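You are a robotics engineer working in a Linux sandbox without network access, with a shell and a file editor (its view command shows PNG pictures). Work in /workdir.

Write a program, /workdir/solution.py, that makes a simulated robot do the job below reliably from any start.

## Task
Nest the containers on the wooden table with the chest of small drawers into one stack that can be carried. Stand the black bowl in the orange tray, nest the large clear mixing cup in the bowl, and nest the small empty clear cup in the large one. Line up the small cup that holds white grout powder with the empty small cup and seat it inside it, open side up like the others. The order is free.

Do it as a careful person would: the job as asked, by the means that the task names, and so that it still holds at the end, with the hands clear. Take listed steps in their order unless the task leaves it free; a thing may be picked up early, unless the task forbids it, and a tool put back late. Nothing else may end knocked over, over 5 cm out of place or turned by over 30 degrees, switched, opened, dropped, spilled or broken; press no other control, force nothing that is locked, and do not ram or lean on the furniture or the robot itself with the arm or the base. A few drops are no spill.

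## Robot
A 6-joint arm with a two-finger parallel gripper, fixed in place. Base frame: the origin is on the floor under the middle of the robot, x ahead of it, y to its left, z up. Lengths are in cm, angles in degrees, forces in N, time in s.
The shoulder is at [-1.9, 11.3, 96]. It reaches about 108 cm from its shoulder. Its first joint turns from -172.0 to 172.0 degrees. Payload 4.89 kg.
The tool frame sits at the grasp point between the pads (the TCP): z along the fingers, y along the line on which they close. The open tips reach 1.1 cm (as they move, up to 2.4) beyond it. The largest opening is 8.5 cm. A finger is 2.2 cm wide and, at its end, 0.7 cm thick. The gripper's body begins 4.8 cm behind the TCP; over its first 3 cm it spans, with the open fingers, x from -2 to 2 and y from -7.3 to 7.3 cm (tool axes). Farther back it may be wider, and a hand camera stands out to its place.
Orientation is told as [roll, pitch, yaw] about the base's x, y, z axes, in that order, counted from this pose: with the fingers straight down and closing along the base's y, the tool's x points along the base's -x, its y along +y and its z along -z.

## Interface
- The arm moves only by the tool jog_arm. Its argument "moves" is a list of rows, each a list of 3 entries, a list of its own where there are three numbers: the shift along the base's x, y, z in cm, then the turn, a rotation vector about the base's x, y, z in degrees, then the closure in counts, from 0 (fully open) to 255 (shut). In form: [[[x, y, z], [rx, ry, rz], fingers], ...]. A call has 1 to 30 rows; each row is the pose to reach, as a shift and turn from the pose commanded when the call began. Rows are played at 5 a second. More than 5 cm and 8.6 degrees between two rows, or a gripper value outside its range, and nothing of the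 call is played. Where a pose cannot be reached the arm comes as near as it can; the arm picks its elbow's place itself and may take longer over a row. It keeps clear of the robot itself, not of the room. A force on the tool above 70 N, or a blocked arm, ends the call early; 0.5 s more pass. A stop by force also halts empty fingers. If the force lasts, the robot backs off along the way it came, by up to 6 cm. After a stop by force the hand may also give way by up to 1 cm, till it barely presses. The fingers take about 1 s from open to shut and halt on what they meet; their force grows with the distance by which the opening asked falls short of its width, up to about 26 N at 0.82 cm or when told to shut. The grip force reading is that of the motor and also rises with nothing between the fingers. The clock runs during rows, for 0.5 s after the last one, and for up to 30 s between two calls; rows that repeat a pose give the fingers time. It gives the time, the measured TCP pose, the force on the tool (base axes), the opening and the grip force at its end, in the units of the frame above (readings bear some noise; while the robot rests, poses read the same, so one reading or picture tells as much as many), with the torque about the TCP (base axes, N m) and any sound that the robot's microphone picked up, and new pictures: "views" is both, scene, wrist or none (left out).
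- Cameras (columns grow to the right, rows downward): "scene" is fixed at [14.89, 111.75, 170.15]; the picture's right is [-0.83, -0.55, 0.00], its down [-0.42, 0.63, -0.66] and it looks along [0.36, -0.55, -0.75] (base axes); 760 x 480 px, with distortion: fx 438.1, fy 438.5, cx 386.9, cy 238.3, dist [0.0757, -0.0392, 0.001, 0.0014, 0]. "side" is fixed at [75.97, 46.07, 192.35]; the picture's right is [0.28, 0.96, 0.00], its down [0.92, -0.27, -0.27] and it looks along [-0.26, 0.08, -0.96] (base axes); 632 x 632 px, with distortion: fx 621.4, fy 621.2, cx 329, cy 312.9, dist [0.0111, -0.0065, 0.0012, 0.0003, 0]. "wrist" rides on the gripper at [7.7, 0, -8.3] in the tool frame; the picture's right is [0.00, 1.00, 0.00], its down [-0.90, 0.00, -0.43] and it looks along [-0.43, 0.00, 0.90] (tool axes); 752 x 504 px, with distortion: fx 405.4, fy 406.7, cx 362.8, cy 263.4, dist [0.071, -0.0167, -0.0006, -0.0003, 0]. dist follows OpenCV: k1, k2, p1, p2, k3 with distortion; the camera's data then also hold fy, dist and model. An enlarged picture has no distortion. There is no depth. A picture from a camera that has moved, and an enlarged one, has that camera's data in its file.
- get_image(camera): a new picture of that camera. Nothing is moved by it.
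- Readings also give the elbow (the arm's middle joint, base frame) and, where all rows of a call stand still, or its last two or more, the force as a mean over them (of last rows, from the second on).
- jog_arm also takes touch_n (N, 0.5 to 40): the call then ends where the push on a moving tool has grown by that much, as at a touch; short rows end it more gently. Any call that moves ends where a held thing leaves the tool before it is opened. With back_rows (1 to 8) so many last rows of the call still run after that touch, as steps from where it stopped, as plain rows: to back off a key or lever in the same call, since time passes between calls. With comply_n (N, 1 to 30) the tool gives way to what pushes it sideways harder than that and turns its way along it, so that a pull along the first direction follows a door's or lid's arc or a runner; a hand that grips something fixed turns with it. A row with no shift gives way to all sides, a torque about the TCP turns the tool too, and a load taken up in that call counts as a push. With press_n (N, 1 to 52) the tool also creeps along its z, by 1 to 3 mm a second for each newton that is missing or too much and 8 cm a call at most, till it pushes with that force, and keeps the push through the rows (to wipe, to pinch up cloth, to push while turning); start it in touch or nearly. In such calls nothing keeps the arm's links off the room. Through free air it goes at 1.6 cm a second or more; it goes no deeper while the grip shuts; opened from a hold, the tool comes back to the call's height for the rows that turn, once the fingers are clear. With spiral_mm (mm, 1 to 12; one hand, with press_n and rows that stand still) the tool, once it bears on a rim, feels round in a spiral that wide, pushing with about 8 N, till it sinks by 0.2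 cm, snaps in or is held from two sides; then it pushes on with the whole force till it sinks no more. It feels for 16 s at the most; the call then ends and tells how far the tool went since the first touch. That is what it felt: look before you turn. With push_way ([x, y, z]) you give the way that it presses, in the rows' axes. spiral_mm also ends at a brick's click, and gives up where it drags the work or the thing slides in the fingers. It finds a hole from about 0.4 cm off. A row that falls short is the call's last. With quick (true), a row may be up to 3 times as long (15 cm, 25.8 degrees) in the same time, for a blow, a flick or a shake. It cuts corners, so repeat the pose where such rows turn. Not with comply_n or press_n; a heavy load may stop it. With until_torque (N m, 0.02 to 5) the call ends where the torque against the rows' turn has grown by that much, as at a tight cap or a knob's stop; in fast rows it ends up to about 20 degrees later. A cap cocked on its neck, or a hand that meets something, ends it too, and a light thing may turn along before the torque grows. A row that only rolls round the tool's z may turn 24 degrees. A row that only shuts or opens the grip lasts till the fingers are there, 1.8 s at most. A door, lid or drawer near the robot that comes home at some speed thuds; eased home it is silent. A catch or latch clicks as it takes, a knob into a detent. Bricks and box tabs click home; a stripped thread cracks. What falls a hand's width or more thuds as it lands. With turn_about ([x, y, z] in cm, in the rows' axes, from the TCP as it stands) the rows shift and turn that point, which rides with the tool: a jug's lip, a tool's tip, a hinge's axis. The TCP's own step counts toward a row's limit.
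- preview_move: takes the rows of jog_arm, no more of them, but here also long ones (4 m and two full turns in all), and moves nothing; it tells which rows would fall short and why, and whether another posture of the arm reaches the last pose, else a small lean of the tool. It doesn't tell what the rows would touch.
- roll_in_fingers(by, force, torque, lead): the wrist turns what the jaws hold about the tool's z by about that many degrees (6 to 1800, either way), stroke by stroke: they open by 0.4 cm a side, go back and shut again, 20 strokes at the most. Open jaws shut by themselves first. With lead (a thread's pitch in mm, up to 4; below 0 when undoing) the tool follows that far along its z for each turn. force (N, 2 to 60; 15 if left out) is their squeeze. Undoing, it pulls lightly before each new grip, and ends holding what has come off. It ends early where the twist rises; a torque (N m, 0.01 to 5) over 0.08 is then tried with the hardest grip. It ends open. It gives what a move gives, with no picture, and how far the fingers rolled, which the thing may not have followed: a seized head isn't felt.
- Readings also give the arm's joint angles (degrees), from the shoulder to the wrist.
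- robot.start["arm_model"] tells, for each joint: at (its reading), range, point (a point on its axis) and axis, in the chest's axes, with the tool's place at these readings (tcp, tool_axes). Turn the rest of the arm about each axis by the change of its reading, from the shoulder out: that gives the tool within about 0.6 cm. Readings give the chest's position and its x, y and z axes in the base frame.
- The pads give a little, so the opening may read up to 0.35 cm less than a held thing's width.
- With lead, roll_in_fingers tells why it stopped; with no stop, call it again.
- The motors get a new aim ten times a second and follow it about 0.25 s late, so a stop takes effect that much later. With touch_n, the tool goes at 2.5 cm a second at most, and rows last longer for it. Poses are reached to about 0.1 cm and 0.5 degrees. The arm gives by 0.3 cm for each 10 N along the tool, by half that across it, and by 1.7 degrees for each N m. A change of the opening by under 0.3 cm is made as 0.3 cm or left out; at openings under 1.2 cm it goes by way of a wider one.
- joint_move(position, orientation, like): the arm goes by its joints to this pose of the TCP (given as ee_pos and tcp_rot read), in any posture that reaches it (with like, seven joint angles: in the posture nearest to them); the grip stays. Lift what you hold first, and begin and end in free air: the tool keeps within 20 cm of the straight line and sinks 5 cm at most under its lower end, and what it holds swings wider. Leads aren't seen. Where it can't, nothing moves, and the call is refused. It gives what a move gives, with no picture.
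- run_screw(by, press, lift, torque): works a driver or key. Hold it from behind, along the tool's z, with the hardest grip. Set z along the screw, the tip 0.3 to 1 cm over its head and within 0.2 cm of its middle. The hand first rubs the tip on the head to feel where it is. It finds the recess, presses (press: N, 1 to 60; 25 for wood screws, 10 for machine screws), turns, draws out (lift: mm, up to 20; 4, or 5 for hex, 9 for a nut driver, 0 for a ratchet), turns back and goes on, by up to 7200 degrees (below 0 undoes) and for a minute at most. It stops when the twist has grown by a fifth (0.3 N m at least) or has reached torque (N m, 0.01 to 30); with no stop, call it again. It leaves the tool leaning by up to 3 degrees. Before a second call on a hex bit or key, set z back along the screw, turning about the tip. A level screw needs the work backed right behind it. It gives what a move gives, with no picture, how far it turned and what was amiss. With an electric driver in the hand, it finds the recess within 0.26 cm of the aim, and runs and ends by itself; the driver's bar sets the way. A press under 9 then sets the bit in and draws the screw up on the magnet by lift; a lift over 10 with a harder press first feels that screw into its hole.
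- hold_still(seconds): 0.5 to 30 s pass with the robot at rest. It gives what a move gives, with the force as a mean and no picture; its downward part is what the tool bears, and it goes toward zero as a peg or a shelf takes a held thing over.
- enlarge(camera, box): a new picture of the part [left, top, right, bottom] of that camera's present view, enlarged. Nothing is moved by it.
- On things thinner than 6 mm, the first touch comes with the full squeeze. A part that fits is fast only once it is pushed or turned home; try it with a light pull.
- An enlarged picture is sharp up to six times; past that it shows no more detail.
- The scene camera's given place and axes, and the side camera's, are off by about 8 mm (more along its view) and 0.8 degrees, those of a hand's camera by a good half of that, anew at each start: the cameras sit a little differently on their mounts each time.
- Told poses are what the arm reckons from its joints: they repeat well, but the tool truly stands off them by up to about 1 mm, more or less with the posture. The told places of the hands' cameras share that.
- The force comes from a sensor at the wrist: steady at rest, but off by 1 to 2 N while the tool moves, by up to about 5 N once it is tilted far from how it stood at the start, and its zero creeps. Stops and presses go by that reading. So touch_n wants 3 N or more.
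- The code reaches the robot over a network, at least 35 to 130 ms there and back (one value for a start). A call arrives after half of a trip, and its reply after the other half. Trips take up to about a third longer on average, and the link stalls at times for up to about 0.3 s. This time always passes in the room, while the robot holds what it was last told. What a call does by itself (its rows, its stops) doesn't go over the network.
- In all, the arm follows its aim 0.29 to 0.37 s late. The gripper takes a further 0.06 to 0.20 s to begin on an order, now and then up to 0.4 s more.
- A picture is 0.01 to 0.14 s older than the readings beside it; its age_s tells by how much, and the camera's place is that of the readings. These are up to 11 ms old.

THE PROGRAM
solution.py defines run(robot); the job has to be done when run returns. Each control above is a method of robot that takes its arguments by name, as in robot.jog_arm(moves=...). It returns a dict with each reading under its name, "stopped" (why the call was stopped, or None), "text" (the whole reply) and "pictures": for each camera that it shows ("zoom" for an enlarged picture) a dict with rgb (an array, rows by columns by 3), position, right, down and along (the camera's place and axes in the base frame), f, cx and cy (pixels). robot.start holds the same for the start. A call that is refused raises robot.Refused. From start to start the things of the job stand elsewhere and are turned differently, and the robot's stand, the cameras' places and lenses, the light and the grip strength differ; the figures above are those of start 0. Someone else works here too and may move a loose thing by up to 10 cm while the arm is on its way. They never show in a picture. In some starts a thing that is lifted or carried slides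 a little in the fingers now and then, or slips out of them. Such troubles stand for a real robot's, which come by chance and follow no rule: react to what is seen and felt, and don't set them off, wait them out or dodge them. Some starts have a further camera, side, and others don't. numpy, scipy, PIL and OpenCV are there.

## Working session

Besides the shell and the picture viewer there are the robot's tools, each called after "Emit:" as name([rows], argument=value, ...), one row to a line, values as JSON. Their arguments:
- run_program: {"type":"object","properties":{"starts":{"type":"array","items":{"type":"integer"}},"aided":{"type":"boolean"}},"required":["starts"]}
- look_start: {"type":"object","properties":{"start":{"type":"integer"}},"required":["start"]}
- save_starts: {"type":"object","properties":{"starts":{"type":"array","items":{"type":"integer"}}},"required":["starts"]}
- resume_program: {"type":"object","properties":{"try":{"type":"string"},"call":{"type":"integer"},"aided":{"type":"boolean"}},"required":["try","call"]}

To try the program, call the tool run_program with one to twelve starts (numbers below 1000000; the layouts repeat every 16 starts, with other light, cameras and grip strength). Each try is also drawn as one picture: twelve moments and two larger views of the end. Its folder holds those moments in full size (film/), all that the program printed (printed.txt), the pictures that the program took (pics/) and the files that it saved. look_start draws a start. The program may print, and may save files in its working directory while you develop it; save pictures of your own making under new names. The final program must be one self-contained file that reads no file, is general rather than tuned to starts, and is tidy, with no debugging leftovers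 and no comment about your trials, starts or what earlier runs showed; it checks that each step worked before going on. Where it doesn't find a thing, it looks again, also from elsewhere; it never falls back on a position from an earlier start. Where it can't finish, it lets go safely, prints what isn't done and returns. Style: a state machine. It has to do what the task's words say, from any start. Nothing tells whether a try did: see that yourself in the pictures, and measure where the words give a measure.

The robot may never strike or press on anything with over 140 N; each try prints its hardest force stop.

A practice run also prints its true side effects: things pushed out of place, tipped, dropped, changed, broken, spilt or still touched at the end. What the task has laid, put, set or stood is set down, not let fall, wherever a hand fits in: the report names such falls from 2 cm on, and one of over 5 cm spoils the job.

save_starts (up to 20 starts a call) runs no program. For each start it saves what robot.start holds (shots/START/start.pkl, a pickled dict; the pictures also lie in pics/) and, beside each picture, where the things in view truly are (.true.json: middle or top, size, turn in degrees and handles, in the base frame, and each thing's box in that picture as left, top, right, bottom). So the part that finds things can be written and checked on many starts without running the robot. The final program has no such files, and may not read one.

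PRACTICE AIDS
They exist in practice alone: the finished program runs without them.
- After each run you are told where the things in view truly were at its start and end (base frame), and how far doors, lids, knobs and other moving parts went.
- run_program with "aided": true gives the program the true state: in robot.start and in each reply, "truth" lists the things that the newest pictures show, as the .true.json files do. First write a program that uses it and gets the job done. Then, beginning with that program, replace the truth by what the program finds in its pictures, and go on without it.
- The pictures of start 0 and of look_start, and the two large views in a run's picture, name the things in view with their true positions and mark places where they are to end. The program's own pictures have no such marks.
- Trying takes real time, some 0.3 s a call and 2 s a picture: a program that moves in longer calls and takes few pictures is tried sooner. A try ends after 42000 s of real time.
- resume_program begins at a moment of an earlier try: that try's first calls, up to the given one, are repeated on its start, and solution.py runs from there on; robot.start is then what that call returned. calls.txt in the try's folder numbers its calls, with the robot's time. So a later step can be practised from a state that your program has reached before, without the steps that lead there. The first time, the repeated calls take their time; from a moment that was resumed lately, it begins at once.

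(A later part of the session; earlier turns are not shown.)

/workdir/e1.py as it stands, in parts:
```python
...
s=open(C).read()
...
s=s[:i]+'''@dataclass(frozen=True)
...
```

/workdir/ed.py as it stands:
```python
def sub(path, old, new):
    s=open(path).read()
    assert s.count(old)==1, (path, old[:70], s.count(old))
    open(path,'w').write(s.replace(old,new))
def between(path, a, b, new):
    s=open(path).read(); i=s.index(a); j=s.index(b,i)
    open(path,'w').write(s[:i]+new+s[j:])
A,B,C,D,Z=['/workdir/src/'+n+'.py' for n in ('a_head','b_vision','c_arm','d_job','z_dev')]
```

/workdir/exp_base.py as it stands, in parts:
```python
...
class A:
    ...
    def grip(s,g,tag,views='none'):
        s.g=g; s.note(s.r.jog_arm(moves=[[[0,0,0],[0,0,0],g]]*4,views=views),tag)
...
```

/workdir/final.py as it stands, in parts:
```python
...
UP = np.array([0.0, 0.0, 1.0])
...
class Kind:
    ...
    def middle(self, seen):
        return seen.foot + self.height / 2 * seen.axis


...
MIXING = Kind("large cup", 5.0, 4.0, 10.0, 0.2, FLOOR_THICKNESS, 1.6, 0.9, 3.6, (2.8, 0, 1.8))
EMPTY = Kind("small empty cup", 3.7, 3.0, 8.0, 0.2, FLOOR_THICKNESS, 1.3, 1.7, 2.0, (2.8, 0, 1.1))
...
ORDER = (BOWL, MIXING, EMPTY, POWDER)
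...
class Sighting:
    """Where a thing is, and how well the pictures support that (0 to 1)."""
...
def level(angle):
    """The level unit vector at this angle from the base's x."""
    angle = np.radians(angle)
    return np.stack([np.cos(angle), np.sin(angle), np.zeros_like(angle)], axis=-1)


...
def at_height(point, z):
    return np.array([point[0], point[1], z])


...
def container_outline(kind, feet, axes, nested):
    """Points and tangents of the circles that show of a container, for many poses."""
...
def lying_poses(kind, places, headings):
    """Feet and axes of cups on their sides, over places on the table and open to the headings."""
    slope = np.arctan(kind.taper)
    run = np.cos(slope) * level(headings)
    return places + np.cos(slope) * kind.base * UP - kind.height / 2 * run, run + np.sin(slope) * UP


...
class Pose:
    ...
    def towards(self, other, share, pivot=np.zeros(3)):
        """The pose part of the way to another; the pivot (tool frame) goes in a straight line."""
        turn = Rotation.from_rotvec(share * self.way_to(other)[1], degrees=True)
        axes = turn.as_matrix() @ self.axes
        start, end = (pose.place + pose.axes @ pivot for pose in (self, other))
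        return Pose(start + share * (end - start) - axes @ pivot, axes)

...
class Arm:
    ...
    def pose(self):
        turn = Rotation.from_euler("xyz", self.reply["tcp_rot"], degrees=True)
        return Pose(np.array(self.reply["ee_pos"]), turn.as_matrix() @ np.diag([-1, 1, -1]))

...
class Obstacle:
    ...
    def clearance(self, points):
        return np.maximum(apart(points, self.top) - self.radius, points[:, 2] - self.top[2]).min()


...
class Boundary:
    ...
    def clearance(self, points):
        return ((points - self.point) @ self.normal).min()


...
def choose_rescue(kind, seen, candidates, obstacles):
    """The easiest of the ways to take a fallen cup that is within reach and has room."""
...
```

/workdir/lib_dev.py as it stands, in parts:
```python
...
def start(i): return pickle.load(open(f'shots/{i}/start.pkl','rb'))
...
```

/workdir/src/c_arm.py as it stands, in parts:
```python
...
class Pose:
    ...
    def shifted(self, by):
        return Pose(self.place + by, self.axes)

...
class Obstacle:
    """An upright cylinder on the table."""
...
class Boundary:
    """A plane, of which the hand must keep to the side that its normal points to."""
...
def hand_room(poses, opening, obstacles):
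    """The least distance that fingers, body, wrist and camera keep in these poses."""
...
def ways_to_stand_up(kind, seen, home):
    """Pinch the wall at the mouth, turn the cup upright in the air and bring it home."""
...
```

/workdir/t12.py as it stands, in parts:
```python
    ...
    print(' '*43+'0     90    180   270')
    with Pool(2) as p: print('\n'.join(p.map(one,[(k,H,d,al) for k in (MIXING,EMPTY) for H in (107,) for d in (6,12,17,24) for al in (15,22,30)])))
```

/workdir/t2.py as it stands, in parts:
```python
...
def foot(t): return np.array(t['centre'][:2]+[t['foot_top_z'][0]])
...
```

```bash
cd /workdir && cat > t13.py <<'E'
from dev import *
from collections import Counter
n=level(45.); al_=level(135.)
kind,H,d,al,h=MIXING,107,17,30,225
place=at_height((H-d)*n+(34-al)*al_,88.); tray=at_height((H-18)*n+34*al_,88.)
home=at_height((H-20)*n+(-4 if kind is MIXING else -17)*al_,88.)
obs=[Obstacle(at_height(tray,90.5),10.3),Obstacle(at_height(tray,96),7.5),Obstacle(at_height((H-20)*n-28*al_,96.),3.7),Boundary(at_height(H*n,88),-n),Boundary(place,UP)]
f,ax=lying_poses(kind,place,float(h)); seen=Sighting(f,ax,1,h)
C=Counter()
for c,p in ways_to_stand_up(kind,seen,home):
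    stops=[p.entry.shifted(10*UP),p.entry,p.grip,*p.way]
    r=tuple(int(s.reachable) for s in stops); C[r]+=1
    if all(r): print(c,p.grip.axes[:,2],[round(hand_room([s],2.8,obs),1) for s in stops])
print(C)
E
python3 t13.py
```

```text
50 [-0.08  0.94 -0.33] [np.float64(8.0), np.float64(-2.0), np.float64(-4.9), np.float64(0.7), np.float64(10.4), np.float64(10.4)]
50 [-0.08  0.94 -0.33] [np.float64(8.0), np.float64(-2.0), np.float64(-4.9), np.float64(0.7), np.float64(10.4), np.float64(10.4)]
35 [ 0.19  0.92 -0.34] [np.float64(8.2), np.float64(-1.8), np.float64(-4.2), np.float64(1.4), np.float64(10.6), np.float64(10.6)]
35 [ 0.19  0.92 -0.34] [np.float64(8.2), np.float64(-1.8), np.float64(-4.2), np.float64(1.4), np.float64(10.6), np.float64(10.6)]
42 [ 0.08  0.91 -0.4 ] [np.float64(9.3), np.float64(-0.7), np.float64(-3.7), np.float64(1.9), np.float64(10.5), np.float64(10.5)]
42 [ 0.08  0.91 -0.4 ] [np.float64(9.3), np.float64(-0.7), np.float64(-3.7), np.float64(1.9), np.float64(10.5), np.float64(10.5)]
50 [-0.05  0.89 -0.45] [np.float64(10.5), np.float64(0.5), np.float64(-3.5), np.float64(2.1), np.float64(10.4), np.float64(10.4)]
50 [-0.05  0.89 -0.45] [np.float64(10.5), np.float64(0.5), np.float64(-3.5), np.float64(2.1), np.float64(10.4), np.float64(10.4)]
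35 [ 0.22  0.88 -0.43] [np.float64(9.3), np.float64(-0.7), np.float64(-3.6), np.float64(2.0), np.float64(10.6), np.float64(10.6)]
35 [ 0.22  0.88 -0.43] [np.float64(9.3), np.float64(-0.7), np.float64(-3.6), np.float64(2.0), np.float64(10.6), np.float64(10.6)]
42 [ 0.12  0.86 -0.49] [np.float64(11.0), np.float64(1.0), np.float64(-2.7), np.float64(2.9), np.float64(10.5), np.float64(10.5)]
42 [ 0.12  0.86 -0.49] [np.float64(11.0), np.float64(1.0), np.float64(-2.7), np.float64(2.9), np.float64(10.5), np.float64(10.5)]
50 [ 0.    0.83 -0.56] [np.float64(12.1), np.float64(2.8), np.float64(-2.1), np.float64(3.4), np.float64(10.4), np.float64(10.4)]
50 [ 0.    0.83 -0.56] [np.float64(12.1), np.float64(2.8), np.float64(-2.1), np.float64(3.4), np.float64(10.4), np.float64(10.4)]
35 [ 0.26  0.82 -0.5 ] [np.float64(10.7), np.float64(0.7), np.float64(-2.7), np.float64(2.9), np.float64(10.6), np.float64(10.6)]
35 [ 0.26  0.82 -0.5 ] [np.float64(10.7), np.float64(0.7), np.float64(-2.7), np.float64(2.9), np.float64(10.6), np.float64(10.6)]
42 [ 0.17  0.8  -0.58] [np.float64(12.7), np.float64(2.7), np.float64(-1.7), np.float64(3.9), np.float64(10.5), np.float64(10.5)]
42 [ 0.17  0.8  -0.58] [np.float64(12.7), np.float64(2.7), np.float64(-1.7), np.float64(3.9), np.float64(10.5), np.float64(10.5)]
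35 [ 0.32  0.76 -0.57] [np.float64(12.3), np.float64(2.3), np.float64(-1.6), np.float64(4.0), np.float64(10.6), np.float64(10.6)]
35 [ 0.32  0.76 -0.57] [np.float64(12.3), np.float64(2.3), np.float64(-1.6), np.float64(4.0), np.float64(10.6), np.float64(10.6)]
42 [ 0.38  0.57 -0.73] [np.float64(16.4), np.float64(7.0), np.float64(1.5), np.float64(7.1), np.float64(8.2), np.float64(10.5)]
42 [ 0.38  0.57 -0.73] [np.float64(16.4), np.float64(7.0), np.float64(1.5), np.float64(7.1), np.float64(9.5), np.float64(10.5)]
50 [ 0.31  0.49 -0.82] [np.float64(16.7), np.float64(8.2), np.float64(1.1), np.float64(6.7), np.float64(7.4), np.float64(9.9)]
50 [ 0.31  0.49 -0.82] [np.float64(16.7), np.float64(8.2), np.float64(1.1), np.float64(6.7), np.float64(9.6), np.float64(9.9)]
35 [ 0.51  0.55 -0.66] [np.float64(17.1), np.float64(7.1), np.float64(2.7), np.float64(8.2), np.float64(7.9), np.float64(10.6)]
35 [ 0.51  0.55 -0.66] [np.float64(17.1), np.float64(7.1), np.float64(2.7), np.float64(8.2), np.float64(9.5), np.float64(10.6)]
42 [ 0.46  0.48 -0.74] [np.float64(18.0), np.float64(8.0), np.float64(2.4), np.float64(7.9), np.float64(8.2), np.float64(10.5)]
42 [ 0.46  0.48 -0.74] [np.float64(18.0), np.float64(8.0), np.float64(2.4), np.float64(7.9), np.float64(9.5), np.float64(10.5)]
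50 [ 0.4   0.39 -0.83] [np.float64(18.1), np.float64(9.1), np.float64(1.9), np.float64(7.5), np.float64(7.4), np.float64(9.9)]
50 [ 0.4   0.39 -0.83] [np.float64(18.1), np.float64(9.1), np.float64(1.9), np.float64(7.5), np.float64(9.6), np.float64(9.9)]
35 [ 0.58  0.48 -0.65] [np.float64(17.6), np.float64(7.6), np.float64(3.1), np.float64(8.7), np.float64(7.9), np.float64(10.6)]
35 [ 0.58  0.48 -0.65] [np.float64(17.6), np.float64(7.6), np.float64(3.1), np.float64(8.7), np.float64(9.5), np.float64(10.6)]
42 [ 0.55  0.4  -0.74] [np.float64(18.4), np.float64(8.4), np.float64(2.8), np.float64(8.4), np.float64(8.2), np.float64(10.5)]
42 [ 0.55  0.4  -0.74] [np.float64(18.4), np.float64(8.4), np.float64(2.8), np.float64(8.4), np.float64(9.5), np.float64(10.5)]
50 [ 0.5   0.3  -0.82] [np.float64(19.2), np.float64(9.5), np.float64(2.4), np.float64(8.0), np.float64(7.4), np.float64(9.9)]
50 [ 0.5   0.3  -0.82] [np.float64(19.2), np.float64(9.5), np.float64(2.4), np.float64(8.0), np.float64(9.6), np.float64(9.9)]
35 [ 0.66  0.41 -0.63] [np.float64(18.0), np.float64(8.0), np.float64(3.7), np.float64(9.2), np.float64(7.9), np.float64(10.6)]
35 [ 0.66  0.41 -0.63] [np.float64(18.0), np.float64(8.0), np.float64(3.7), np.float64(9.2), np.float64(9.5), np.float64(10.6)]
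42 [ 0.63  0.32 -0.71] [np.float64(18.7), np.float64(8.7), np.float64(3.4), np.float64(9.0), np.float64(8.2), np.float64(10.5)]
42 [ 0.63  0.32 -0.71] [np.float64(18.7), np.float64(8.7), np.float64(3.4), np.float64(9.0), np.float64(9.5), np.float64(10.5)]
50 [ 0.59  0.21 -0.78] [np.float64(17.6), np.float64(9.8), np.float64(3.0), np.float64(8.6), np.float64(7.4), np.float64(9.9)]
50 [ 0.59  0.21 -0.78] [np.float64(17.6), np.float64(9.8), np.float64(3.0), np.float64(8.6), np.float64(9.6), np.float64(9.9)]
35 [ 0.72  0.35 -0.59] [np.float64(18.3), np.float64(8.3), np.float64(4.2), np.float64(9.8), np.float64(7.9), np.float64(10.6)]
35 [ 0.72  0.35 -0.59] [np.float64(18.3), np.float64(8.3), np.float64(4.2), np.float64(9.8), np.float64(9.5), np.float64(10.6)]
42 [ 0.71  0.25 -0.66] [np.float64(17.5), np.float64(9.0), np.float64(4.0), np.float64(9.6), np.float64(8.2), np.float64(10.5)]
42 [ 0.71  0.25 -0.66] [np.float64(17.5), np.float64(9.0), np.float64(4.0), np.float64(9.6), np.float64(9.5), np.float64(10.5)]
50 [ 0.68  0.13 -0.72] [np.float64(16.1), np.float64(9.9), np.float64(3.6), np.float64(9.2), np.float64(7.4), np.float64(9.9)]
50 [ 0.68  0.13 -0.72] [np.float64(16.1), np.float64(9.9), np.float64(3.6), np.float64(9.2), np.float64(9.6), np.float64(9.9)]
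35 [ 0.79  0.29 -0.54] [np.float64(17.8), np.float64(8.5), np.float64(4.8), np.float64(10.4), np.float64(7.9), np.float64(10.6)]
35 [ 0.79  0.29 -0.54] [np.float64(17.8), np.float64(8.5), np.float64(4.8), np.float64(10.4), np.float64(9.5), np.float64(10.6)]
42 [ 0.78  0.18 -0.6 ] [np.float64(16.6), np.float64(9.1), np.float64(4.6), np.float64(10.2), np.float64(8.2), np.float64(10.5)]
42 [ 0.78  0.18 -0.6 ] [np.float64(16.6), np.float64(9.1), np.float64(4.6), np.float64(10.2), np.float64(9.5), np.float64(10.5)]
50 [ 0.76  0.06 -0.65] [np.float64(15.0), np.float64(9.9), np.float64(4.3), np.float64(9.9), np.float64(7.4), np.float64(9.9)]
50 [ 0.76  0.06 -0.65] [np.float64(15.0), np.float64(9.9), np.float64(4.3), np.float64(9.9), np.float64(9.6), np.float64(9.9)]
35 [ 0.85  0.25 -0.47] [np.float64(16.6), np.float64(7.9), np.float64(4.6), np.float64(10.2), np.float64(7.9), np.float64(10.6)]
35 [ 0.85  0.25 -0.47] [np.float64(16.6), np.float64(7.9), np.float64(4.6), np.float64(10.2), np.float64(9.5), np.float64(10.6)]
42 [ 0.85  0.13 -0.51] [np.float64(15.8), np.float64(8.7), np.float64(4.8), np.float64(10.4), np.float64(8.2), np.float64(10.5)]
42 [ 0.85  0.13 -0.51] [np.float64(15.8), np.float64(8.7), np.float64(4.8), np.float64(10.4), np.float64(9.5), np.float64(10.5)]
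50 [ 0.83 -0.   -0.55] [np.float64(14.1), np.float64(8.8), np.float64(4.9), np.float64(10.5), np.float64(7.4), np.float64(9.9)]
50 [ 0.83 -0.   -0.55] [np.float64(14.1), np.float64(8.8), np.float64(4.9), np.float64(10.5), np.float64(9.6), np.float64(9.9)]
35 [ 0.9   0.21 -0.39] [np.float64(15.3), np.float64(6.9), np.float64(4.2), np.float64(9.8), np.float64(7.9), np.float64(10.6)]
35 [ 0.9   0.21 -0.39] [np.float64(15.3), np.float64(6.9), np.float64(4.2), np.float64(9.8), np.float64(9.5), np.float64(10.6)]
42 [ 0.9   0.09 -0.42] [np.float64(14.6), np.float64(7.5), np.float64(4.3), np.float64(9.9), np.float64(8.2), np.float64(10.5)]
42 [ 0.9   0.09 -0.42] [np.float64(14.6), np.float64(7.5), np.float64(4.3), np.float64(9.9), np.float64(9.5), np.float64(10.5)]
50 [ 0.9  -0.05 -0.44] [np.float64(13.6), np.float64(7.2), np.float64(4.4), np.float64(10.0), np.float64(7.4), np.float64(9.9)]
50 [ 0.9  -0.05 -0.44] [np.float64(13.6), np.float64(7.2), np.float64(4.4), np.float64(10.0), np.float64(9.6), np.float64(9.9)]
35 [ 0.94  0.18 -0.31] [np.float64(12.7), np.float64(5.9), np.float64(3.8), np.float64(9.4), np.float64(7.9), np.float64(10.6)]
35 [ 0.94  0.18 -0.31] [np.float64(12.7), np.float64(5.9), np.float64(3.8), np.float64(9.4), np.float64(9.5), np.float64(10.6)]
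42 [ 0.95  0.06 -0.31] [np.float64(12.6), np.float64(6.3), np.float64(3.9), np.float64(9.5), np.float64(8.2), np.float64(10.5)]
42 [ 0.95  0.06 -0.31] [np.float64(12.6), np.float64(6.3), np.float64(3.9), np.float64(9.5), np.float64(9.5), np.float64(10.5)]
50 [ 0.94 -0.08 -0.32] [np.float64(12.5), np.float64(6.2), np.float64(3.9), np.float64(9.4), np.float64(7.4), np.float64(9.9)]
50 [ 0.94 -0.08 -0.32] [np.float64(12.5), np.float64(6.2), np.float64(3.9), np.float64(9.4), np.float64(9.6), np.float64(9.9)]
35 [ 0.18  0.93 -0.31] [np.float64(16.0), np.float64(6.0), np.float64(3.9), np.float64(9.4), np.float64(10.1), np.float64(8.0)]
35 [ 0.18  0.93 -0.31] [np.float64(16.0), np.float64(6.0), np.float64(3.9), np.float64(9.4), np.float64(6.8), np.float64(9.8)]
42 [ 0.06  0.95 -0.32] [np.float64(16.3), np.float64(6.3), np.float64(3.9), np.float64(9.5), np.float64(10.5), np.float64(7.2)]
42 [ 0.06  0.95 -0.32] [np.float64(16.3), np.float64(6.3), np.float64(3.9), np.float64(9.5), np.float64(7.5), np.float64(8.8)]
50 [-0.08  0.94 -0.32] [np.float64(14.4), np.float64(6.7), np.float64(3.9), np.float64(9.5), np.float64(10.4), np.float64(7.3)]
50 [-0.08  0.94 -0.32] [np.float64(14.4), np.float64(6.7), np.float64(3.9), np.float64(9.5), np.float64(8.2), np.float64(7.9)]
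35 [ 0.21  0.89 -0.4 ] [np.float64(16.9), np.float64(6.9), np.float64(4.2), np.float64(9.8), np.float64(10.1), np.float64(8.0)]
35 [ 0.21  0.89 -0.4 ] [np.float64(16.9), np.float64(6.9), np.float64(4.2), np.float64(9.8), np.float64(6.8), np.float64(9.8)]
42 [ 0.09  0.9  -0.42] [np.float64(17.6), np.float64(7.6), np.float64(4.4), np.float64(9.9), np.float64(10.5), np.float64(7.2)]
42 [ 0.09  0.9  -0.42] [np.float64(17.6), np.float64(7.6), np.float64(4.4), np.float64(9.9), np.float64(7.5), np.float64(8.8)]
50 [-0.05  0.89 -0.45] [np.float64(16.2), np.float64(8.3), np.float64(4.4), np.float64(10.0), np.float64(10.4), np.float64(7.3)]
50 [-0.05  0.89 -0.45] [np.float64(16.2), np.float64(8.3), np.float64(4.4), np.float64(10.0), np.float64(8.2), np.float64(7.9)]
35 [ 0.25  0.84 -0.48] [np.float64(17.9), np.float64(7.9), np.float64(4.6), np.float64(10.2), np.float64(10.1), np.float64(8.0)]
35 [ 0.25  0.84 -0.48] [np.float64(17.9), np.float64(7.9), np.float64(4.6), np.float64(10.2), np.float64(6.8), np.float64(9.8)]
42 [ 0.13  0.85 -0.52] [np.float64(18.7), np.float64(8.7), np.float64(4.8), np.float64(10.4), np.float64(10.5), np.float64(7.2)]
42 [ 0.13  0.85 -0.52] [np.float64(18.7), np.float64(8.7), np.float64(4.8), np.float64(10.4), np.float64(7.5), np.float64(8.8)]
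50 [-0.    0.83 -0.55] [np.float64(17.5), np.float64(9.8), np.float64(4.9), np.float64(10.5), np.float64(10.4), np.float64(7.3)]
50 [-0.    0.83 -0.55] [np.float64(17.5), np.float64(9.8), np.float64(4.9), np.float64(10.5), np.float64(8.2), np.float64(7.9)]
35 [ 0.3   0.79 -0.54] [np.float64(17.9), np.float64(8.3), np.float64(4.6), np.float64(10.2), np.float64(10.1), np.float64(8.0)]
35 [ 0.3   0.79 -0.54] [np.float64(17.9), np.float64(8.3), np.float64(4.6), np.float64(10.2), np.float64(6.8), np.float64(9.8)]
42 [ 0.19  0.78 -0.6 ] [np.float64(18.5), np.float64(9.1), np.float64(4.6), np.float64(10.1), np.float64(10.5), np.float64(7.2)]
42 [ 0.19  0.78 -0.6 ] [np.float64(18.5), np.float64(9.1), np.float64(4.6), np.float64(10.1), np.float64(7.5), np.float64(8.8)]
50 [ 0.06  0.76 -0.65] [np.float64(19.3), np.float64(9.9), np.float64(4.3), np.float64(9.8), np.float64(10.4), np.float64(7.3)]
50 [ 0.06  0.76 -0.65] [np.float64(19.3), np.float64(9.9), np.float64(4.3), np.float64(9.8), np.float64(8.2), np.float64(7.9)]
35 [ 0.35  0.72 -0.6 ] [np.float64(17.2), np.float64(8.0), np.float64(3.9), np.float64(9.5), np.float64(10.1), np.float64(8.0)]
35 [ 0.35  0.72 -0.6 ] [np.float64(17.2), np.float64(8.0), np.float64(3.9), np.float64(9.5), np.float64(6.8), np.float64(9.8)]
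42 [ 0.25  0.71 -0.66] [np.float64(17.6), np.float64(9.0), np.float64(4.0), np.float64(9.5), np.float64(10.5), np.float64(7.2)]
42 [ 0.25  0.71 -0.66] [np.float64(17.6), np.float64(9.0), np.float64(4.0), np.float64(9.5), np.float64(7.5), np.float64(8.8)]
50 [ 0.13  0.68 -0.73] [np.float64(18.6), np.float64(9.9), np.float64(3.6), np.float64(9.2), np.float64(10.4), np.float64(7.3)]
50 [ 0.13  0.68 -0.73] [np.float64(18.6), np.float64(9.9), np.float64(3.6), np.float64(9.2), np.float64(8.2), np.float64(7.9)]
35 [ 0.42  0.65 -0.63] [np.float64(16.5), np.float64(7.7), np.float64(3.3), np.float64(8.9), np.float64(10.1), np.float64(8.0)]
35 [ 0.42  0.65 -0.63] [np.float64(16.5), np.float64(7.7), np.float64(3.3), np.float64(8.9), np.float64(6.8), np.float64(9.8)]
42 [ 0.32  0.63 -0.71] [np.float64(17.1), np.float64(8.7), np.float64(3.4), np.float64(8.9), np.float64(10.5), np.float64(7.2)]
42 [ 0.32  0.63 -0.71] [np.float64(17.1), np.float64(8.7), np.float64(3.4), np.float64(8.9), np.float64(7.5), np.float64(8.8)]
50 [ 0.21  0.59 -0.78] [np.float64(18.1), np.float64(9.8), np.float64(3.0), np.float64(8.5), np.float64(10.4), np.float64(7.3)]
50 [ 0.21  0.59 -0.78] [np.float64(18.1), np.float64(9.8), np.float64(3.0), np.float64(8.5), np.float64(8.2), np.float64(7.9)]
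35 [ 0.49  0.58 -0.65] [np.float64(16.0), np.float64(7.3), np.float64(2.8), np.float64(8.4), np.float64(10.1), np.float64(8.0)]
35 [ 0.49  0.58 -0.65] [np.float64(16.0), np.float64(7.3), np.float64(2.8), np.float64(8.4), np.float64(6.8), np.float64(9.8)]
42 [ 0.4   0.54 -0.74] [np.float64(16.4), np.float64(8.4), np.float64(2.8), np.float64(8.4), np.float64(10.5), np.float64(7.2)]
42 [ 0.4   0.54 -0.74] [np.float64(16.4), np.float64(8.4), np.float64(2.8), np.float64(8.4), np.float64(7.5), np.float64(8.8)]
50 [ 0.3   0.49 -0.82] [np.float64(17.0), np.float64(9.5), np.float64(2.4), np.float64(8.0), np.float64(10.4), np.float64(7.3)]
50 [ 0.3   0.49 -0.82] [np.float64(17.0), np.float64(9.5), np.float64(2.4), np.float64(8.0), np.float64(8.2), np.float64(7.9)]
35 [ 0.56  0.51 -0.66] [np.float64(14.3), np.float64(6.9), np.float64(2.4), np.float64(8.0), np.float64(10.1), np.float64(8.0)]
35 [ 0.56  0.51 -0.66] [np.float64(14.3), np.float64(6.9), np.float64(2.4), np.float64(8.0), np.float64(6.8), np.float64(9.8)]
42 [ 0.49  0.46 -0.74] [np.float64(15.5), np.float64(7.9), np.float64(2.3), np.float64(7.9), np.float64(10.5), np.float64(7.2)]
42 [ 0.49  0.46 -0.74] [np.float64(15.5), np.float64(7.9), np.float64(2.3), np.float64(7.9), np.float64(7.5), np.float64(8.8)]
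50 [ 0.4   0.4  -0.83] [np.float64(15.6), np.float64(9.1), np.float64(1.9), np.float64(7.5), np.float64(10.4), np.float64(7.3)]
50 [ 0.4   0.4  -0.83] [np.float64(15.6), np.float64(9.1), np.float64(1.9), np.float64(7.5), np.float64(8.2), np.float64(7.9)]
35 [ 0.63  0.44 -0.64] [np.float64(13.1), np.float64(5.7), np.float64(1.3), np.float64(6.9), np.float64(10.1), np.float64(8.0)]
35 [ 0.63  0.44 -0.64] [np.float64(13.1), np.float64(5.7), np.float64(1.3), np.float64(6.9), np.float64(6.8), np.float64(9.8)]
42 [ 0.57  0.38 -0.73] [np.float64(13.6), np.float64(7.0), np.float64(1.5), np.float64(7.1), np.float64(10.5), np.float64(7.2)]
42 [ 0.57  0.38 -0.73] [np.float64(13.6), np.float64(7.0), np.float64(1.5), np.float64(7.1), np.float64(7.5), np.float64(8.8)]
50 [ 0.49  0.3  -0.82] [np.float64(14.3), np.float64(8.2), np.float64(1.0), np.float64(6.6), np.float64(10.4), np.float64(7.3)]
50 [ 0.49  0.3  -0.82] [np.float64(14.3), np.float64(8.2), np.float64(1.0), np.float64(6.6), np.float64(8.2), np.float64(7.9)]
35 [ 0.76  0.31 -0.56] [np.float64(10.4), np.float64(3.7), np.float64(-0.2), np.float64(5.4), np.float64(10.6), np.float64(10.6)]
35 [ 0.76  0.31 -0.56] [np.float64(10.4), np.float64(3.7), np.float64(-0.2), np.float64(5.4), np.float64(10.6), np.float64(10.3)]
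42 [ 0.73  0.23 -0.64] [np.float64(11.2), np.float64(4.4), np.float64(-0.5), np.float64(5.1), np.float64(10.5), np.float64(10.5)]
42 [ 0.73  0.23 -0.64] [np.float64(11.2), np.float64(4.4), np.float64(-0.5), np.float64(5.1), np.float64(10.5), np.float64(9.9)]
35 [ 0.82  0.26 -0.5 ] [np.float64(10.4), np.float64(2.4), np.float64(-1.0), np.float64(4.6), np.float64(10.6), np.float64(10.6)]
35 [ 0.82  0.26 -0.5 ] [np.float64(10.4), np.float64(2.4), np.float64(-1.0), np.float64(4.6), np.float64(10.6), np.float64(10.3)]
42 [ 0.8   0.17 -0.58] [np.float64(9.3), np.float64(3.1), np.float64(-1.2), np.float64(4.3), np.float64(10.5), np.float64(10.5)]
42 [ 0.8   0.17 -0.58] [np.float64(9.3), np.float64(3.1), np.float64(-1.2), np.float64(4.3), np.float64(10.5), np.float64(9.9)]
50 [ 0.76  0.06 -0.65] [np.float64(9.7), np.float64(4.1), np.float64(-1.6), np.float64(4.0), np.float64(9.9), np.float64(9.9)]
50 [ 0.76  0.06 -0.65] [np.float64(9.7), np.float64(4.1), np.float64(-1.6), np.float64(4.0), np.float64(9.9), np.float64(9.9)]
35 [ 0.88  0.22 -0.43] [np.float64(10.2), np.float64(0.5), np.float64(-2.4), np.float64(3.1), np.float64(10.6), np.float64(10.6)]
35 [ 0.88  0.22 -0.43] [np.float64(10.2), np.float64(0.5), np.float64(-2.4), np.float64(3.1), np.float64(10.6), np.float64(10.3)]
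42 [ 0.86  0.12 -0.49] [np.float64(9.6), np.float64(1.6), np.float64(-2.1), np.float64(3.5), np.float64(10.5), np.float64(10.5)]
42 [ 0.86  0.12 -0.49] [np.float64(9.6), np.float64(1.6), np.float64(-2.1), np.float64(3.5), np.float64(10.5), np.float64(9.9)]
50 [ 0.83 -0.   -0.56] [np.float64(8.1), np.float64(2.7), np.float64(-2.1), np.float64(3.4), np.float64(9.9), np.float64(9.9)]
50 [ 0.83 -0.   -0.56] [np.float64(8.1), np.float64(2.7), np.float64(-2.1), np.float64(3.4), np.float64(9.9), np.float64(9.9)]
35 [ 0.92  0.19 -0.34] [np.float64(8.3), np.float64(-1.7), np.float64(-4.0), np.float64(1.5), np.float64(10.6), np.float64(10.6)]
35 [ 0.92  0.19 -0.34] [np.float64(8.3), np.float64(-1.7), np.float64(-4.0), np.float64(1.5), np.float64(10.6), np.float64(10.3)]
42 [ 0.92  0.08 -0.39] [np.float64(8.4), np.float64(-0.8), np.float64(-3.7), np.float64(1.8), np.float64(10.5), np.float64(10.5)]
42 [ 0.92  0.08 -0.39] [np.float64(8.4), np.float64(-0.8), np.float64(-3.7), np.float64(1.8), np.float64(10.5), np.float64(9.9)]
50 [ 0.89 -0.05 -0.45] [np.float64(8.3), np.float64(0.4), np.float64(-3.5), np.float64(2.0), np.float64(9.9), np.float64(9.9)]
50 [ 0.89 -0.05 -0.45] [np.float64(8.3), np.float64(0.4), np.float64(-3.5), np.float64(2.0), np.float64(9.9), np.float64(9.9)]
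50 [ 0.94 -0.08 -0.33] [np.float64(6.5), np.float64(-2.1), np.float64(-5.0), np.float64(0.6), np.float64(9.9), np.float64(9.9)]
50 [ 0.94 -0.08 -0.33] [np.float64(6.5), np.float64(-2.1), np.float64(-5.0), np.float64(0.6), np.float64(9.9), np.float64(9.9)]
Counter({(0, 0, 0, 0, 1, 1): 184, (0, 0, 0, 0, 0, 0): 184, (1, 1, 1, 1, 0, 0): 150, (1, 1, 1, 1, 1, 1): 150, (1, 1, 0, 0, 1, 1): 6, (1, 1, 0, 0, 0, 0): 6, (0, 0, 1, 1, 0, 0): 4, (0, 0, 1, 1, 1, 1): 4})
```

```bash
cd /workdir && cat > t13.py <<'E'
from dev import *
from collections import Counter
n=level(45.); al_=level(135.)
kind,H,d,al,h=MIXING,107,17,30,225
place=at_height((H-d)*n+(34-al)*al_,88.); tray=at_height((H-18)*n+34*al_,88.)
home=at_height((H-20)*n+(-4 if kind is MIXING else -17)*al_,88.)
obs=[Obstacle(at_height(tray,90.5),10.3),Obstacle(at_height(tray,96),7.5),Obstacle(at_height((H-20)*n-28*al_,96.),3.7),Boundary(at_height(H*n,88),-n),Boundary(place,UP)]
f,ax=lying_poses(kind,place,float(h)); seen=Sighting(f,ax,1,h)
C=Counter()
body = container_outline(kind, seen.foot[None], seen.axis[None], nested=False)[0][0]
for c,plan in ways_to_stand_up(kind,seen,home):
    stops=[plan.entry.shifted(10*UP),plan.entry,plan.grip,*plan.way]
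    if not all(s.reachable for s in stops): continue
    pivot = (kind.middle(seen) - plan.grip.place) @ plan.grip.axes
    way = [start.towards(end, share, pivot) for start, end in zip(stops[2:], stops[3:]) for share in np.linspace(0, 1, 9)]
    room = hand_room(stops + way, plan.openings[0], obs)
    in_tool = (body - plan.grip.place) @ plan.grip.axes
    swept = np.vstack([pose.place + in_tool @ pose.axes.T for pose in way])
    C[(room>0,all(p.reachable for p in way),tuple(bool(o.clearance(swept)>.5) for o in obs[:3]))]+=1
print(C)
r=choose_rescue(kind,seen,list(ways_to_stand_up(kind,seen,home)),obs); print(r.outcome, r.outcome.tilt)
E
python3 t13.py 2>&1 | tail -8; grep -n "def ways_to\|def choose_rescue" final.py
```

```text
Counter({(np.True_, True, (True, True, True)): 106, (np.False_, True, (True, True, True)): 44})
Sighting(foot=array([64.35, 58.69, 88.  ]), axis=array([0., 0., 1.]), support=0.0, yaw=0.0) 0.0
712:def ways_to_stand_up(kind, seen, home):
725:def ways_to_turn_round(kind, seen, places):
744:def choose_rescue(kind, seen, candidates, obstacles):
```

```bash
cd /workdir && python3 - <<'E'
from ed import *
sub('t12.py',"    place=at_height((H-d)","    kind=ORDER[kind]\n    place=at_height((H-d)")
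sub('t12.py',"for k in (MIXING,EMPTY)","for k in (1,2)")
E
time python3 t12.py 2>&1 | tail -26
```

```text
                                           0     90    180   270
large cup        H=107 d= 6 along=15 r=100 tTTTTTTTTt...SSSSFFFFftt 0.3s
large cup        H=107 d= 6 along=22 r= 98 TTTTtTTTTtSSSSSFFFFFFFfT 0.3s
large cup        H=107 d= 6 along=30 r= 97 TTTtTTTTTssSSSSFFFFFFFFT 0.2s
large cup        H=107 d=12 along=15 r= 94 tttTTTTTTTTtsSSSSSFFFFft 0.3s
large cup        H=107 d=12 along=22 r= 92 TTTTTTTTTSsSSSSFFFFFFFFF 0.2s
large cup        H=107 d=12 along=30 r= 91 TTTtTTTTSSSSSSSFFFFFFFFT 0.2s
large cup        H=107 d=17 along=15 r= 89 .tTTTTTTTTTsSSSFFFFFFFFF 0.3s
large cup        H=107 d=17 along=22 r= 87 TTTTTTTTSsSSSSSFFFFFFFFF 0.2s
large cup        H=107 d=17 along=30 r= 86 TTTtTTTTSSSSSSSFFFFFFFFF 0.2s
large cup        H=107 d=24 along=15 r= 82 STTTTTTTTsSSSSSFFFFFFFFF 0.2s
large cup        H=107 d=24 along=22 r= 80 STTTTTTTsSSSSSSFFFFFFFFS 0.2s
large cup        H=107 d=24 along=30 r= 79 STTtTTTSSSSSSSSFFFFFFFFS 0.2s
small empty cup  H=107 d= 6 along=15 r=100 ..tTTTTTt....sSSSFFFFf.. 0.3s
small empty cup  H=107 d= 6 along=22 r= 98 ttTTTTttt.sSSSSSFFFFF..t 0.3s
small empty cup  H=107 d= 6 along=30 r= 97 ttTtTttttSSSSSSSFFFFFf.t 0.3s
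small empty cup  H=107 d=12 along=15 r= 94 tTttttTTtttt.SSSSSFFFFtt 0.3s
small empty cup  H=107 d=12 along=22 r= 92 TTTTTTTTTttSSSSSSSFFFFFF 0.2s
small empty cup  H=107 d=12 along=30 r= 91 TTTtTTTTSSSSSSFFFFFFFFFT 0.2s
small empty cup  H=107 d=17 along=15 r= 89 StttttTTTTTsSSSFFFFFFFFF 0.3s
small empty cup  H=107 d=17 along=22 r= 87 TTTTTTTTTTsSSSSFFFFFFFFF 0.2s
small empty cup  H=107 d=17 along=30 r= 86 TTTtTTTSSSSSSSFFFFFFFFFF 0.2s
small empty cup  H=107 d=24 along=15 r= 82 StTTTTTTTTSSSSSFFFFFFFFF 0.2s
small empty cup  H=107 d=24 along=22 r= 80 STTTTTTTTSSSSSSFFFFFFFFS 0.2s
small empty cup  H=107 d=24 along=30 r= 79 STTtTTTSSSSSSSSFFFFFFFFS 0.2s
real	1m10.293s
user	2m18.585s
sys	0m0.135s
```

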